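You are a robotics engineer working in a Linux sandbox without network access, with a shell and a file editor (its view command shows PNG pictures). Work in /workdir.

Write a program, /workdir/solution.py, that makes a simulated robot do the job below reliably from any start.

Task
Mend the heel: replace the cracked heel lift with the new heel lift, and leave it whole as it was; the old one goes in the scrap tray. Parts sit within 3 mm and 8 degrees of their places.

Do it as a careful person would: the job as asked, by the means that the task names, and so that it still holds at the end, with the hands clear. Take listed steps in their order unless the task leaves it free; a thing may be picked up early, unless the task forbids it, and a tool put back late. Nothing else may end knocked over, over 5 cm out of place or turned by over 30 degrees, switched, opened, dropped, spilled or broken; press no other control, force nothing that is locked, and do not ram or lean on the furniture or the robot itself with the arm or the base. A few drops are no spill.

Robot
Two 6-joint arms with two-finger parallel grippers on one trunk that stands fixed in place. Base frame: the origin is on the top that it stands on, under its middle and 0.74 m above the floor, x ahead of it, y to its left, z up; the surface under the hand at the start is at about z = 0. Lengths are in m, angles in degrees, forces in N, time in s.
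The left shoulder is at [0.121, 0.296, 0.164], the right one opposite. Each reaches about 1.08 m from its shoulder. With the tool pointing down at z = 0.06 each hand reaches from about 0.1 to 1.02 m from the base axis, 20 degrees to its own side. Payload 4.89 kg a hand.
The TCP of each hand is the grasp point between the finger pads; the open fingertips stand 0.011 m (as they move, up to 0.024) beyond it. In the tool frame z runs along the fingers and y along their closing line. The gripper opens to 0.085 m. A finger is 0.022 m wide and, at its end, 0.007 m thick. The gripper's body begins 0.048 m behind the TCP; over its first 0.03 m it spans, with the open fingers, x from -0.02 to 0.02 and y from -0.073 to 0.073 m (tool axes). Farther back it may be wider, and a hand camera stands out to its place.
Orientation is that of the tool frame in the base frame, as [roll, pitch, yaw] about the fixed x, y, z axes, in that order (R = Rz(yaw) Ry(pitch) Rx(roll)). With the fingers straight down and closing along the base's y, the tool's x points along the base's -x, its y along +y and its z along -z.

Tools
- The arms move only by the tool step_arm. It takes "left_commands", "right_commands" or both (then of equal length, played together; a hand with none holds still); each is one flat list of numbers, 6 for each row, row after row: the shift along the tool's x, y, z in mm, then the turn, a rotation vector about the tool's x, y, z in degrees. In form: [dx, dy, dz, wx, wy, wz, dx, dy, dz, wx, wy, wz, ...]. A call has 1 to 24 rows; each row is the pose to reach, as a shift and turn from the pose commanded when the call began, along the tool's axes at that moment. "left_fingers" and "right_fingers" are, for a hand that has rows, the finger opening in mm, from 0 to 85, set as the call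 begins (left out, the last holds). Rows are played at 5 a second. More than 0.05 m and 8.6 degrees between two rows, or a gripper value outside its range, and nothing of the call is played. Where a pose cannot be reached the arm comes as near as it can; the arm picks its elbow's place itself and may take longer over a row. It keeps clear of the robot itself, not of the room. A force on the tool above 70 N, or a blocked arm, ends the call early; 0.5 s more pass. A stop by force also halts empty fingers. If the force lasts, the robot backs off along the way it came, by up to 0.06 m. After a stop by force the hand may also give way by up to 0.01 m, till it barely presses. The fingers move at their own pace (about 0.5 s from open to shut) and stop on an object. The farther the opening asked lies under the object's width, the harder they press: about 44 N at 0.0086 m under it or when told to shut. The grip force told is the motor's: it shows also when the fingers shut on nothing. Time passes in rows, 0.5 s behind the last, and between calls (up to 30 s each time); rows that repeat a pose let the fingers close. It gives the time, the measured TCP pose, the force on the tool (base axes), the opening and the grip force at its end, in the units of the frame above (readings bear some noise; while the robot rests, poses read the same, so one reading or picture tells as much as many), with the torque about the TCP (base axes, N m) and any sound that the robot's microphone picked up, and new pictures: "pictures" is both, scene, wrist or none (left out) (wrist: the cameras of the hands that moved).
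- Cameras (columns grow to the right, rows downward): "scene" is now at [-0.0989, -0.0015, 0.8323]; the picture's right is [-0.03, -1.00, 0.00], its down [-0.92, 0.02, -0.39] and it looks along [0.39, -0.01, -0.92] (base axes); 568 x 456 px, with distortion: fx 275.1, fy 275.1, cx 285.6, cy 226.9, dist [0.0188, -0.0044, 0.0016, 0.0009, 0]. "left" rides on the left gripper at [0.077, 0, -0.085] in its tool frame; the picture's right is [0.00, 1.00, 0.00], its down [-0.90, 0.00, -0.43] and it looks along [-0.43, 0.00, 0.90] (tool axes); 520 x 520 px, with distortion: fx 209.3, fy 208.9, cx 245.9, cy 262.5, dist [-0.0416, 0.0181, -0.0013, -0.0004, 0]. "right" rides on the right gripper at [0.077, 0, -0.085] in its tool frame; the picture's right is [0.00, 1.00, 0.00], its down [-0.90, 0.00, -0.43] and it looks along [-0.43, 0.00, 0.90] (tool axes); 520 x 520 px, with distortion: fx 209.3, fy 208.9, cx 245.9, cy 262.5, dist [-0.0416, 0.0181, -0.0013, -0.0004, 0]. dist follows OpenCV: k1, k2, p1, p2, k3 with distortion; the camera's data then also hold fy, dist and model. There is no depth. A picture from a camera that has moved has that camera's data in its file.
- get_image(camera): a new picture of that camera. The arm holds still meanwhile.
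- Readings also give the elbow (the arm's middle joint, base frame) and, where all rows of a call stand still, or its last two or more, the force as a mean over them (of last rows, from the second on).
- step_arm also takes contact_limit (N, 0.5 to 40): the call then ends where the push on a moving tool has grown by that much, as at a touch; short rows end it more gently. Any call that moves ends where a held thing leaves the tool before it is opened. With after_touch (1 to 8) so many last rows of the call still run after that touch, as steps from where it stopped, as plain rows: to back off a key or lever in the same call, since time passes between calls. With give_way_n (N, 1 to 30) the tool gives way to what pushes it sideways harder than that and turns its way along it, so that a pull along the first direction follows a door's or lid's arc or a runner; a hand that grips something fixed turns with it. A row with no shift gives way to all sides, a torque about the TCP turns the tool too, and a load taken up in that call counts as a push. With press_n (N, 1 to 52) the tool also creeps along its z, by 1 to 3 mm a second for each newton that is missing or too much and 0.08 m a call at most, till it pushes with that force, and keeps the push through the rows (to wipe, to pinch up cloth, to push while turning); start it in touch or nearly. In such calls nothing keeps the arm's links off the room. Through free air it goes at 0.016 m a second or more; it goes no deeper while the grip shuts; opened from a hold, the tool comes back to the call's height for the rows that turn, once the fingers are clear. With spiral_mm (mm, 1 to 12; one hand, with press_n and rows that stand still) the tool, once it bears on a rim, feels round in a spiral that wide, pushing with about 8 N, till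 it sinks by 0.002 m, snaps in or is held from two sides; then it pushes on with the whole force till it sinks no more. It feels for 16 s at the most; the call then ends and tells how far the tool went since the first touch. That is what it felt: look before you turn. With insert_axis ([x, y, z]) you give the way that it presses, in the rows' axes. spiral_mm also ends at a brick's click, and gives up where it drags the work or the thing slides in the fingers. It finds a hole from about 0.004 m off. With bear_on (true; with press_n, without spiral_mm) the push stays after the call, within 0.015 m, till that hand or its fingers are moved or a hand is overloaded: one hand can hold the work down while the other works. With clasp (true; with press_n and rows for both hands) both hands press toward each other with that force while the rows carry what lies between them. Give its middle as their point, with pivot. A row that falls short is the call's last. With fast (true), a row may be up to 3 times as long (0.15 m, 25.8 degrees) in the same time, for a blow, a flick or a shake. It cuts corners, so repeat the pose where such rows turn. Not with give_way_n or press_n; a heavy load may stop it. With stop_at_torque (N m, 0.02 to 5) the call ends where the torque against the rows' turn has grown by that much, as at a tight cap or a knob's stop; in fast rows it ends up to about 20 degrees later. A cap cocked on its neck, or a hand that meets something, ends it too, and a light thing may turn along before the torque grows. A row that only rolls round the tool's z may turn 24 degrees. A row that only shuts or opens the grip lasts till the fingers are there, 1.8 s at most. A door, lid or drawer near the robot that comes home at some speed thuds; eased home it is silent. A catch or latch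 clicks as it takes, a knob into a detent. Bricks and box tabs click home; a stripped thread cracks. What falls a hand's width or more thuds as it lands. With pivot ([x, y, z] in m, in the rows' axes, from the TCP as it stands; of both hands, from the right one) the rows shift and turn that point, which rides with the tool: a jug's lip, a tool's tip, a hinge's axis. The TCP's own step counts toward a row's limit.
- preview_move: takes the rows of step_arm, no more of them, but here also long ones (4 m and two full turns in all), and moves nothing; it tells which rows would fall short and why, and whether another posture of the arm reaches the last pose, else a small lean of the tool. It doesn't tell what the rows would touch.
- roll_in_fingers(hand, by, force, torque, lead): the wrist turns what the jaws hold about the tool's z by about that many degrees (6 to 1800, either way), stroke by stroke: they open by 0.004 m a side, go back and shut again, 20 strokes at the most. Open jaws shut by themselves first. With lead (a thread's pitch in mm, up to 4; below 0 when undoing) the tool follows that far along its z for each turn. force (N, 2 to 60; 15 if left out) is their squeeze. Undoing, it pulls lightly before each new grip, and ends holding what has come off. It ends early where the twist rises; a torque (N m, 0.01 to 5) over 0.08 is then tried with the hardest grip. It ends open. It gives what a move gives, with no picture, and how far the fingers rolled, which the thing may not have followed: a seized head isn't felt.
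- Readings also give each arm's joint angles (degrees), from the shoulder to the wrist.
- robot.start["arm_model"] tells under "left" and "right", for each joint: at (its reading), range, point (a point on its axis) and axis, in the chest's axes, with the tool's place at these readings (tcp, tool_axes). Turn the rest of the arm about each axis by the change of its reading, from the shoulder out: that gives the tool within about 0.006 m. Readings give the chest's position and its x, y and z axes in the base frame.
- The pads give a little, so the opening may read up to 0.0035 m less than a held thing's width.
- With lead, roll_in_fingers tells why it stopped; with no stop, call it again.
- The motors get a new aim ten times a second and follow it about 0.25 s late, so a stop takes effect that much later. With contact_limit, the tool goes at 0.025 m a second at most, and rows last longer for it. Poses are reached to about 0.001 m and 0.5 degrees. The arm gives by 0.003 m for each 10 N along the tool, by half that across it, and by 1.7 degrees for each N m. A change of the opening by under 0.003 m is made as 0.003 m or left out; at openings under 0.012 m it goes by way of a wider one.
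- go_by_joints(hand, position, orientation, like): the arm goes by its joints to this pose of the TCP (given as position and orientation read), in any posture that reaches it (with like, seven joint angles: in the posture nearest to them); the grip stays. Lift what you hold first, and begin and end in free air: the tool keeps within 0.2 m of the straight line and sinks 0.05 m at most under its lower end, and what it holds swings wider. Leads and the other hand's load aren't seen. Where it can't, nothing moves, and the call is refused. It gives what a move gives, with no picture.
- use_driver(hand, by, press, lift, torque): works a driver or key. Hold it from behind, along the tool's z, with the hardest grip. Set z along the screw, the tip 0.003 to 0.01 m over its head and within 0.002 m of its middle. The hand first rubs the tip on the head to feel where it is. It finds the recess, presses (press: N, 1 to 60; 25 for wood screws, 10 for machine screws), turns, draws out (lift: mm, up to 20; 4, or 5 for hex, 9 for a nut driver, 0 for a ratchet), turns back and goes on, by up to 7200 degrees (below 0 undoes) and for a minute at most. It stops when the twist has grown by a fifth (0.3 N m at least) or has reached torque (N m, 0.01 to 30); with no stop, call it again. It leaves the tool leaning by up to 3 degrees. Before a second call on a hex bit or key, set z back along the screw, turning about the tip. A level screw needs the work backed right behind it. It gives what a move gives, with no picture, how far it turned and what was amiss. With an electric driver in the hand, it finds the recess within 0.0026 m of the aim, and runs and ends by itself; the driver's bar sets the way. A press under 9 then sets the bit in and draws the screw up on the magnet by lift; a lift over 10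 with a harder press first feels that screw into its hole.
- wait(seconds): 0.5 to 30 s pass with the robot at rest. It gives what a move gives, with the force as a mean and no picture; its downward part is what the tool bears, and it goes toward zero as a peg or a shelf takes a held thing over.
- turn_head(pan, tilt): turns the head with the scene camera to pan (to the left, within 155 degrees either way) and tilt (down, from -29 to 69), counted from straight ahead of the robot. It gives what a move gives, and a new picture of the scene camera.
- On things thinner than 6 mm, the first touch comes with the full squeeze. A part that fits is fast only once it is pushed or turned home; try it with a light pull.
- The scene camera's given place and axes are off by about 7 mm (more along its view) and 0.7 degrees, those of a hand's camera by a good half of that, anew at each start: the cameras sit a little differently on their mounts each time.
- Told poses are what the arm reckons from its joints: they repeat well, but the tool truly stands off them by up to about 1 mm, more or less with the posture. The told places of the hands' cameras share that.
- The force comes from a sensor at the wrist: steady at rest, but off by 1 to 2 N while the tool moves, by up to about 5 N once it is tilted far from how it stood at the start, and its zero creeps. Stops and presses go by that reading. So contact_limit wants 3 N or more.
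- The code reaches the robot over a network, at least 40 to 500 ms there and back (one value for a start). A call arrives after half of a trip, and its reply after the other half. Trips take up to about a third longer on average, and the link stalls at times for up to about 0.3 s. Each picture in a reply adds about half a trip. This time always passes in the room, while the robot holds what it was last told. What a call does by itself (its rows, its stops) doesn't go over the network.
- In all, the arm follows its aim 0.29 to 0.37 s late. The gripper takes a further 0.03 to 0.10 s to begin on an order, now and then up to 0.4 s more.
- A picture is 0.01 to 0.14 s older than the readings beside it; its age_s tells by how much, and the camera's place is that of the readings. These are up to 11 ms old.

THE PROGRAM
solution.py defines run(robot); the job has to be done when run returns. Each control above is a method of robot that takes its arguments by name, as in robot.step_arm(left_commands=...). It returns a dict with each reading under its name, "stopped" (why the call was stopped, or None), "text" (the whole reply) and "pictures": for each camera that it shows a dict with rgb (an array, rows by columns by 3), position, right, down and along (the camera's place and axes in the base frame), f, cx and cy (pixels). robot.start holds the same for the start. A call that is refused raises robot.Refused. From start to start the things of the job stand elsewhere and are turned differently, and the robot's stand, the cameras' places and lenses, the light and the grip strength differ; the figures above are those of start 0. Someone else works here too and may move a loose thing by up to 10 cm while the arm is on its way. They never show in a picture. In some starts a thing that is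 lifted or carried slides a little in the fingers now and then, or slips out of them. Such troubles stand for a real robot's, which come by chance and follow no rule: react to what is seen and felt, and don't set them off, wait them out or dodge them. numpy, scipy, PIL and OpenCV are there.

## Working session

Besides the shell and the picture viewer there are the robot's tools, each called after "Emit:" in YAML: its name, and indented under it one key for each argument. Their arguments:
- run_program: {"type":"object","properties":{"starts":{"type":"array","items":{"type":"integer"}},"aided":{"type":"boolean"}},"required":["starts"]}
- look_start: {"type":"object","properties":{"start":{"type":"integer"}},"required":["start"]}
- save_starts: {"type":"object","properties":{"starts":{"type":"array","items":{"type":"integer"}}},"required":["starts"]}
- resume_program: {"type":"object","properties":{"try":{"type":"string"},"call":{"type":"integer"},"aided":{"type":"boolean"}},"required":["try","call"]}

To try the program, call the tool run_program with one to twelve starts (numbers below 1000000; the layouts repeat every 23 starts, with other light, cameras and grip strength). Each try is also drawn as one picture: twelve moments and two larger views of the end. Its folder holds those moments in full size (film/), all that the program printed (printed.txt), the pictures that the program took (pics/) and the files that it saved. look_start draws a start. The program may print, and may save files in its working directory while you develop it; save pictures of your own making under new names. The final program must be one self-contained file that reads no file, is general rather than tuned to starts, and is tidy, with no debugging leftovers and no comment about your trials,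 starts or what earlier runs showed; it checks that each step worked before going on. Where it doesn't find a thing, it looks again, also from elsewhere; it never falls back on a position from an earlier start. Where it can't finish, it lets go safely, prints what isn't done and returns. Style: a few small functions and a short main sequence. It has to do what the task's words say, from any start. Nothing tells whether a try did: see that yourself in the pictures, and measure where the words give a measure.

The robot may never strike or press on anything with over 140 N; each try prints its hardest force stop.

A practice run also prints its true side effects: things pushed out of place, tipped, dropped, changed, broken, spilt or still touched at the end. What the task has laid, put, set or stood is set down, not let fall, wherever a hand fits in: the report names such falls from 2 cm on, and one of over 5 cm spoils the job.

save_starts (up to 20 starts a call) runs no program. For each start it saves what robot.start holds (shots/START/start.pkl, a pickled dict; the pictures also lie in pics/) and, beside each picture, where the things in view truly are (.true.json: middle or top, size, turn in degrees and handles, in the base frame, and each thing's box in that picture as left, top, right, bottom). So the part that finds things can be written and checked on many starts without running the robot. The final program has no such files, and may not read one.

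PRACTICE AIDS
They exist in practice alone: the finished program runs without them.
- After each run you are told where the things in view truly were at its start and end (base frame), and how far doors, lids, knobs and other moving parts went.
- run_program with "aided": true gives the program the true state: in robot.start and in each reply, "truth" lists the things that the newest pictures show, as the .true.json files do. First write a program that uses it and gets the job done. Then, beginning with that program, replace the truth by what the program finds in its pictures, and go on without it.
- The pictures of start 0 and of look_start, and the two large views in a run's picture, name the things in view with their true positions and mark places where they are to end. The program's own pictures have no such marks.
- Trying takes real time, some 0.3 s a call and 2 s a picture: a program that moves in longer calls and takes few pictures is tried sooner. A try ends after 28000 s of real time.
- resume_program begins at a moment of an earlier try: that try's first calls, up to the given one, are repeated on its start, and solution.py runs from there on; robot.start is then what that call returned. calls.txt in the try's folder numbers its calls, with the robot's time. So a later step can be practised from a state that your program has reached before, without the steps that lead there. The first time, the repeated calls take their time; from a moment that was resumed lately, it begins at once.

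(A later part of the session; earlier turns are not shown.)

Emit:
run_program:
  starts: [429977,295058,192920,962857,911596,804921,410354,169357,800936,837869,77425,147508]
  aided: false

```text
start 429977: the program ran to its end; ended at 347 s after 184 calls; force stops 0; side effects: none; picture: runs/038_start429977/film.png
truly, at the start (base frame, m): new heel lift middle [0.155, -0.063, 0.005], turned -91.0 degrees; medium heel lift middle [0.28, 0.16, 0.15], turned -90.0 degrees; narrow heel lift middle [0.28, 0.16, 0.16], turned -90.0 degrees; rubber heel tip middle [0.28, 0.16, 0.17], turned -90.0 degrees; cracked heel lift middle [0.28, 0.16, 0.14], turned -90.0 degrees; heel scrap top [0.317, -0.123, 0.004], turned 144.0 degrees; leaflet middle [0.588, 0.085, 0.133], turned -100.0 degrees; scrap tray middle [0.317, -0.123, 0.013], turned 144.0 degrees
truly, at the end (base frame, m): new heel lift middle [0.28, 0.16, 0.14], turned -91.0 degrees; medium heel lift middle [0.28, 0.16, 0.15], turned -90.0 degrees; narrow heel lift middle [0.28, 0.16, 0.16], turned -90.0 degrees; rubber heel tip middle [0.28, 0.16, 0.17], turned -90.0 degrees; cracked heel lift middle [0.317, -0.125, 0.009], turned -126.0 degrees; heel scrap top [0.317, -0.123, 0.004], turned 144.0 degrees; leaflet middle [0.588, 0.085, 0.133], turned -100.0 degrees
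The heel is mended.

start 295058: the program ran to its end; ended at 344 s after 177 calls; force stops 0; side effects: none; picture: runs/038_start295058/film.png
truly, at the start (base frame, m): new heel lift middle [0.131, 0.164, 0.005], turned -131.0 degrees; medium heel lift middle [0.23, 0.21, 0.15], turned -90.0 degrees; narrow heel lift middle [0.23, 0.21, 0.16], turned -90.0 degrees; rubber heel tip middle [0.23, 0.21, 0.17], turned -90.0 degrees; cracked heel lift middle [0.23, 0.21, 0.14], turned -90.0 degrees; heel scrap top [0.245, -0.063, 0.004], turned -88.0 degrees; leaflet middle [0.484, 0.161, 0.133], turned -101.0 degrees; scrap tray middle [0.245, -0.063, 0.013], turned -88.0 degrees; rolled belt middle [0.63, 0.67, 0.017], turned 53.0 degrees
truly, at the end (base frame, m): new heel lift middle [0.23, 0.21, 0.14], turned -90.0 degrees; medium heel lift middle [0.23, 0.209, 0.15], turned -90.0 degrees; narrow heel lift middle [0.23, 0.21, 0.16], turned -90.0 degrees; rubber heel tip middle [0.23, 0.21, 0.17], turned -90.0 degrees; cracked heel lift middle [0.244, -0.082, 0.009], turned 50.0 degrees; heel scrap top [0.245, -0.063, 0.004], turned -88.0 degrees; leaflet middle [0.484, 0.161, 0.133], turned -101.0 degrees
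The heel is mended.

start 192920: the program ran to its end; ended at 413 s after 191 calls; force stops 0; side effects: none; picture: runs/038_start192920/film.png
truly, at the start (base frame, m): new heel lift middle [0.158, -0.106, 0.005], turned 150.0 degrees; medium heel lift middle [0.23, 0.21, 0.15], turned -90.0 degrees; narrow heel lift middle [0.23, 0.21, 0.16], turned -90.0 degrees; rubber heel tip middle [0.23, 0.21, 0.17], turned -90.0 degrees; cracked heel lift middle [0.23, 0.21, 0.14], turned -90.0 degrees; heel scrap top [0.332, -0.128, 0.004], turned -67.0 degrees; leaflet middle [0.461, 0.213, 0.133], turned -78.0 degrees
truly, at the end (base frame, m): new heel lift middle [0.23, 0.21, 0.14], turned -90.0 degrees; medium heel lift middle [0.23, 0.21, 0.15], turned -90.0 degrees; narrow heel lift middle [0.23, 0.21, 0.16], turned -90.0 degrees; rubber heel tip middle [0.23, 0.21, 0.17], turned -90.0 degrees; cracked heel lift middle [0.335, -0.127, 0.009], turned -110.0 degrees; heel scrap top [0.332, -0.128, 0.004], turned -67.0 degrees; leaflet middle [0.461, 0.213, 0.133], turned -78.0 degrees
lay the cracked heel lift in the scrap tray: the cracked heel lift has left the fingers
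fit the new heel lift: the new heel lift has left the fingers
The heel is mended.

start 962857: the program ran to its end; ended at 336 s after 181 calls; force stops 0; side effects: none; picture: runs/038_start962857/film.png
truly, at the start (base frame, m): new heel lift middle [0.137, -0.049, 0.005], turned -130.0 degrees; medium heel lift middle [0.28, 0.16, 0.15], turned -90.0 degrees; narrow heel lift middle [0.28, 0.16, 0.16], turned -90.0 degrees; rubber heel tip middle [0.28, 0.16, 0.17], turned -90.0 degrees; cracked heel lift middle [0.28, 0.16, 0.14], turned -90.0 degrees; heel scrap top [0.333, -0.097, 0.004], turned -87.0 degrees; leaflet middle [0.593, 0.07, 0.133], turned -105.0 degrees; scrap tray middle [0.333, -0.097, 0.013], turned -87.0 degrees; polish tin lid middle [0.68, -0.33, 0.019], turned -90.0 degrees; polish tin middle [0.68, -0.33, 0.011], turned -90.0 degrees
truly, at the end (base frame, m): new heel lift middle [0.28, 0.16, 0.14], turned -90.0 degrees; medium heel lift middle [0.28, 0.159, 0.15], turned -90.0 degrees; narrow heel lift middle [0.28, 0.16, 0.16], turned -90.0 degrees; rubber heel tip middle [0.28, 0.16, 0.17], turned -90.0 degrees; cracked heel lift middle [0.334, -0.096, 0.009], turned -175.0 degrees; heel scrap top [0.333, -0.097, 0.004], turned -87.0 degrees; leaflet middle [0.593, 0.07, 0.133], turned -105.0 degrees
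The heel is mended.

start 911596: the program ran to its end; ended at 377 s after 201 calls; force stops 0; side effects: none; picture: runs/038_start911596/film.png
truly, at the start (base frame, m): new heel lift middle [0.131, 0.164, 0.005], turned -131.0 degrees; medium heel lift middle [0.23, 0.21, 0.15], turned -90.0 degrees; narrow heel lift middle [0.23, 0.21, 0.16], turned -90.0 degrees; rubber heel tip middle [0.23, 0.21, 0.17], turned -90.0 degrees; cracked heel lift middle [0.23, 0.21, 0.14], turned -90.0 degrees; heel scrap top [0.245, -0.063, 0.004], turned -88.0 degrees; leaflet middle [0.484, 0.161, 0.133], turned -101.0 degrees
truly, at the end (base frame, m): new heel lift middle [0.23, 0.209, 0.14], turned -90.0 degrees; medium heel lift middle [0.23, 0.21, 0.15], turned -91.0 degrees; narrow heel lift middle [0.23, 0.21, 0.16], turned -90.0 degrees; rubber heel tip middle [0.23, 0.21, 0.17], turned -90.0 degrees; cracked heel lift middle [0.243, -0.082, 0.009], turned 50.0 degrees; heel scrap top [0.245, -0.063, 0.004], turned -88.0 degrees; leaflet middle [0.484, 0.161, 0.133], turned -101.0 degrees; scrap tray middle [0.245, -0.063, 0.013], turned -88.0 degrees
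The heel is mended.

start 804921: the program ran to its end; ended at 293 s after 164 calls; force stops 0; side effects: none; picture: runs/038_start804921/film.png
truly, at the start (base frame, m): new heel lift middle [0.217, -0.196, 0.005], turned -77.0 degrees; medium heel lift middle [0.28, 0.16, 0.15], turned -90.0 degrees; narrow heel lift middle [0.28, 0.16, 0.16], turned -90.0 degrees; rubber heel tip middle [0.28, 0.16, 0.17], turned -90.0 degrees; cracked heel lift middle [0.28, 0.16, 0.14], turned -90.0 degrees; heel scrap top [0.167, 0.043, 0.004], turned 127.0 degrees; leaflet middle [0.544, 0.173, 0.133], turned -83.0 degrees
truly, at the end (base frame, m): new heel lift middle [0.28, 0.159, 0.14], turned -91.0 degrees; medium heel lift middle [0.28, 0.16, 0.15], turned -90.0 degrees; narrow heel lift middle [0.28, 0.16, 0.16], turned -90.0 degrees; rubber heel tip middle [0.28, 0.16, 0.17], turned -90.0 degrees; cracked heel lift middle [0.179, 0.045, 0.009], turned -123.0 degrees; heel scrap top [0.167, 0.043, 0.004], turned 127.0 degrees; leaflet middle [0.544, 0.173, 0.133], turned -83.0 degrees
The heel is mended.

start 410354: the program ran to its end; ended at 405 s after 204 calls; force stops 0; side effects: none; picture: runs/038_start410354/film.png
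truly, at the start (base frame, m): new heel lift middle [0.335, -0.097, 0.005], turned -15.0 degrees; medium heel lift middle [0.23, 0.01, 0.15], turned -90.0 degrees; narrow heel lift middle [0.23, 0.01, 0.16], turned -90.0 degrees; rubber heel tip middle [0.23, 0.01, 0.17], turned -90.0 degrees; cracked heel lift middle [0.23, 0.01, 0.14], turned -90.0 degrees; heel scrap top [0.258, -0.25, 0.004], turned -168.0 degrees; polish tin lid middle [0.63, -0.48, 0.019], turned -90.0 degrees; polish tin middle [0.63, -0.48, 0.011], turned -90.0 degrees; leaflet middle [0.506, -0.043, 0.133], turned -88.0 degrees
truly, at the end (base frame, m): new heel lift middle [0.23, 0.009, 0.14], turned -90.0 degrees; medium heel lift middle [0.23, 0.01, 0.15], turned -90.0 degrees; narrow heel lift middle [0.23, 0.01, 0.16], turned -90.0 degrees; rubber heel tip middle [0.23, 0.01, 0.17], turned -90.0 degrees; cracked heel lift middle [0.254, -0.248, 0.009], turned -80.0 degrees; heel scrap top [0.258, -0.25, 0.004], turned -168.0 degrees; leaflet middle [0.506, -0.043, 0.133], turned -88.0 degrees
fit the new heel lift: the new heel lift is not felt
The heel is mended.

start 169357: the program ran to its end; ended at 364 s after 179 calls; force stops 0; side effects: none; picture: runs/038_start169357/film.png
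truly, at the start (base frame, m): new heel lift middle [0.137, -0.049, 0.005], turned -130.0 degrees; medium heel lift middle [0.28, 0.16, 0.15], turned -90.0 degrees; narrow heel lift middle [0.28, 0.16, 0.16], turned -90.0 degrees; rubber heel tip middle [0.28, 0.16, 0.17], turned -90.0 degrees; cracked heel lift middle [0.28, 0.16, 0.14], turned -90.0 degrees; heel scrap top [0.333, -0.097, 0.004], turned -87.0 degrees; leaflet middle [0.593, 0.07, 0.133], turned -105.0 degrees; scrap tray middle [0.333, -0.097, 0.013], turned -87.0 degrees
truly, at the end (base frame, m): new heel lift middle [0.28, 0.159, 0.14], turned -90.0 degrees; medium heel lift middle [0.28, 0.16, 0.15], turned -90.0 degrees; narrow heel lift middle [0.28, 0.16, 0.16], turned -90.0 degrees; rubber heel tip middle [0.28, 0.16, 0.17], turned -90.0 degrees; cracked heel lift middle [0.336, -0.097, 0.009], turned -176.0 degrees; heel scrap top [0.333, -0.097, 0.004], turned -87.0 degrees; leaflet middle [0.593, 0.07, 0.133], turned -105.0 degrees
The heel is mended.

start 800936: the program ran to its end; ended at 304 s after 163 calls; force stops 0; side effects: none; picture: runs/038_start800936/film.png
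truly, at the start (base frame, m): new heel lift middle [0.161, -0.228, 0.005], turned -162.0 degrees; medium heel lift middle [0.23, 0.16, 0.15], turned -90.0 degrees; narrow heel lift middle [0.23, 0.16, 0.16], turned -90.0 degrees; rubber heel tip middle [0.23, 0.16, 0.17], turned -90.0 degrees; cracked heel lift middle [0.23, 0.16, 0.14], turned -90.0 degrees; heel scrap top [0.268, -0.1, 0.004], turned -75.0 degrees; leaflet middle [0.554, 0.126, 0.133], turned -105.0 degrees; scrap tray middle [0.268, -0.1, 0.013], turned -75.0 degrees
truly, at the end (base frame, m): new heel lift middle [0.23, 0.159, 0.14], turned -90.0 degrees; medium heel lift middle [0.23, 0.16, 0.15], turned -90.0 degrees; narrow heel lift middle [0.23, 0.16, 0.16], turned -90.0 degrees; rubber heel tip middle [0.23, 0.16, 0.17], turned -90.0 degrees; cracked heel lift middle [0.271, -0.117, 0.009], turned 60.0 degrees; heel scrap top [0.268, -0.1, 0.004], turned -75.0 degrees; leaflet middle [0.554, 0.126, 0.133], turned -105.0 degrees; scrap tray middle [0.268, -0.1, 0.013], turned -75.0 degrees
The heel is mended.

start 837869: the program ran to its end; ended at 326 s after 174 calls; force stops 0; side effects: none; picture: runs/038_start837869/film.png
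truly, at the start (base frame, m): new heel lift middle [0.25, -0.068, 0.005], turned 70.0 degrees; medium heel lift middle [0.23, 0.21, 0.15], turned -90.0 degrees; narrow heel lift middle [0.23, 0.21, 0.16], turned -90.0 degrees; rubber heel tip middle [0.23, 0.21, 0.17], turned -90.0 degrees; cracked heel lift middle [0.23, 0.21, 0.14], turned -90.0 degrees; heel scrap top [0.225, -0.212, 0.004], turned 55.0 degrees; leaflet middle [0.442, 0.263, 0.133], turned -104.0 degrees; polish tin lid middle [0.63, -0.28, 0.019], turned -90.0 degrees
truly, at the end (base frame, m): new heel lift middle [0.231, 0.21, 0.14], turned -90.0 degrees; medium heel lift middle [0.23, 0.21, 0.15], turned -90.0 degrees; narrow heel lift middle [0.23, 0.209, 0.16], turned -90.0 degrees; rubber heel tip middle [0.23, 0.21, 0.17], turned -90.0 degrees; cracked heel lift middle [0.222, -0.211, 0.009], turned -80.0 degrees; heel scrap top [0.225, -0.212, 0.004], turned 55.0 degrees; leaflet middle [0.442, 0.263, 0.133], turned -104.0 degrees
The heel is mended.

start 77425: the program ran to its end; ended at 297 s after 165 calls; force stops 0; side effects: none; picture: runs/038_start77425/film.png
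truly, at the start (base frame, m): new heel lift middle [0.161, -0.228, 0.005], turned -162.0 degrees; medium heel lift middle [0.23, 0.16, 0.15], turned -90.0 degrees; narrow heel lift middle [0.23, 0.16, 0.16], turned -90.0 degrees; rubber heel tip middle [0.23, 0.16, 0.17], turned -90.0 degrees; cracked heel lift middle [0.23, 0.16, 0.14], turned -90.0 degrees; heel scrap top [0.268, -0.1, 0.004], turned -75.0 degrees; leaflet middle [0.554, 0.126, 0.133], turned -105.0 degrees; polish tin lid middle [0.63, -0.33, 0.019], turned -90.0 degrees; polish tin middle [0.63, -0.33, 0.011], turned -90.0 degrees; scrap tray middle [0.268, -0.1, 0.013], turned -75.0 degrees
truly, at the end (base frame, m): new heel lift middle [0.23, 0.159, 0.14], turned -90.0 degrees; medium heel lift middle [0.23, 0.16, 0.15], turned -90.0 degrees; narrow heel lift middle [0.23, 0.159, 0.16], turned -90.0 degrees; rubber heel tip middle [0.23, 0.16, 0.17], turned -91.0 degrees; cracked heel lift middle [0.271, -0.119, 0.009], turned 60.0 degrees; heel scrap top [0.268, -0.1, 0.004], turned -75.0 degrees; leaflet middle [0.554, 0.126, 0.133], turned -105.0 degrees; scrap tray middle [0.268, -0.1, 0.013], turned -75.0 degrees
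The heel is mended.

start 147508: the program ran to its end; ended at 359 s after 178 calls; force stops 0; side effects: none; picture: runs/038_start147508/film.png
truly, at the start (base frame, m): new heel lift middle [0.112, -0.073, 0.005], turned 145.0 degrees; medium heel lift middle [0.28, 0.16, 0.15], turned -90.0 degrees; narrow heel lift middle [0.28, 0.16, 0.16], turned -90.0 degrees; rubber heel tip middle [0.28, 0.16, 0.17], turned -90.0 degrees; cracked heel lift middle [0.28, 0.16, 0.14], turned -90.0 degrees; heel scrap top [0.293, -0.16, 0.004], turned 116.0 degrees; leaflet middle [0.55, 0.243, 0.133], turned -69.0 degrees
truly, at the end (base frame, m): new heel lift middle [0.28, 0.16, 0.14], turned -90.0 degrees; medium heel lift middle [0.28, 0.16, 0.15], turned -89.0 degrees; narrow heel lift middle [0.28, 0.159, 0.16], turned -90.0 degrees; rubber heel tip middle [0.28, 0.16, 0.17], turned -90.0 degrees; cracked heel lift middle [0.294, -0.159, 0.009], turned -110.0 degrees; heel scrap top [0.293, -0.16, 0.004], turned 116.0 degrees; leaflet middle [0.55, 0.243, 0.133], turned -69.0 degrees
The heel is mended.
```

```bash
cd /workdir && cmp solution.py runs/038_start147508/solution.py && echo "final file = tried file"; grep -v "The heel is mended" runs/03[68]_*/printed.txt | sed 's/runs.03._start//; s/.printed.txt//'
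```

```text
final file = tried file
108927:lay the cracked heel lift in the scrap tray: the cracked heel lift has left the fingers
263442:lay the cracked heel lift in the scrap tray: the cracked heel lift has left the fingers
401253:fit the new heel lift: the new heel lift has left the fingers
493854:fasten the rubber heel tip: the fingers have not closed on the rubber heel tip
572174:fasten the rubber heel tip: the fingers have not closed on the rubber heel tip
603820:fit the new heel lift: the new heel lift is not felt
768701:fit the new heel lift: the fingers have not closed on the new heel lift
912631:fit the new heel lift: the new heel lift has left the fingers
192920:lay the cracked heel lift in the scrap tray: the cracked heel lift has left the fingers
192920:fit the new heel lift: the new heel lift has left the fingers
410354:fit the new heel lift: the new heel lift is not felt
```

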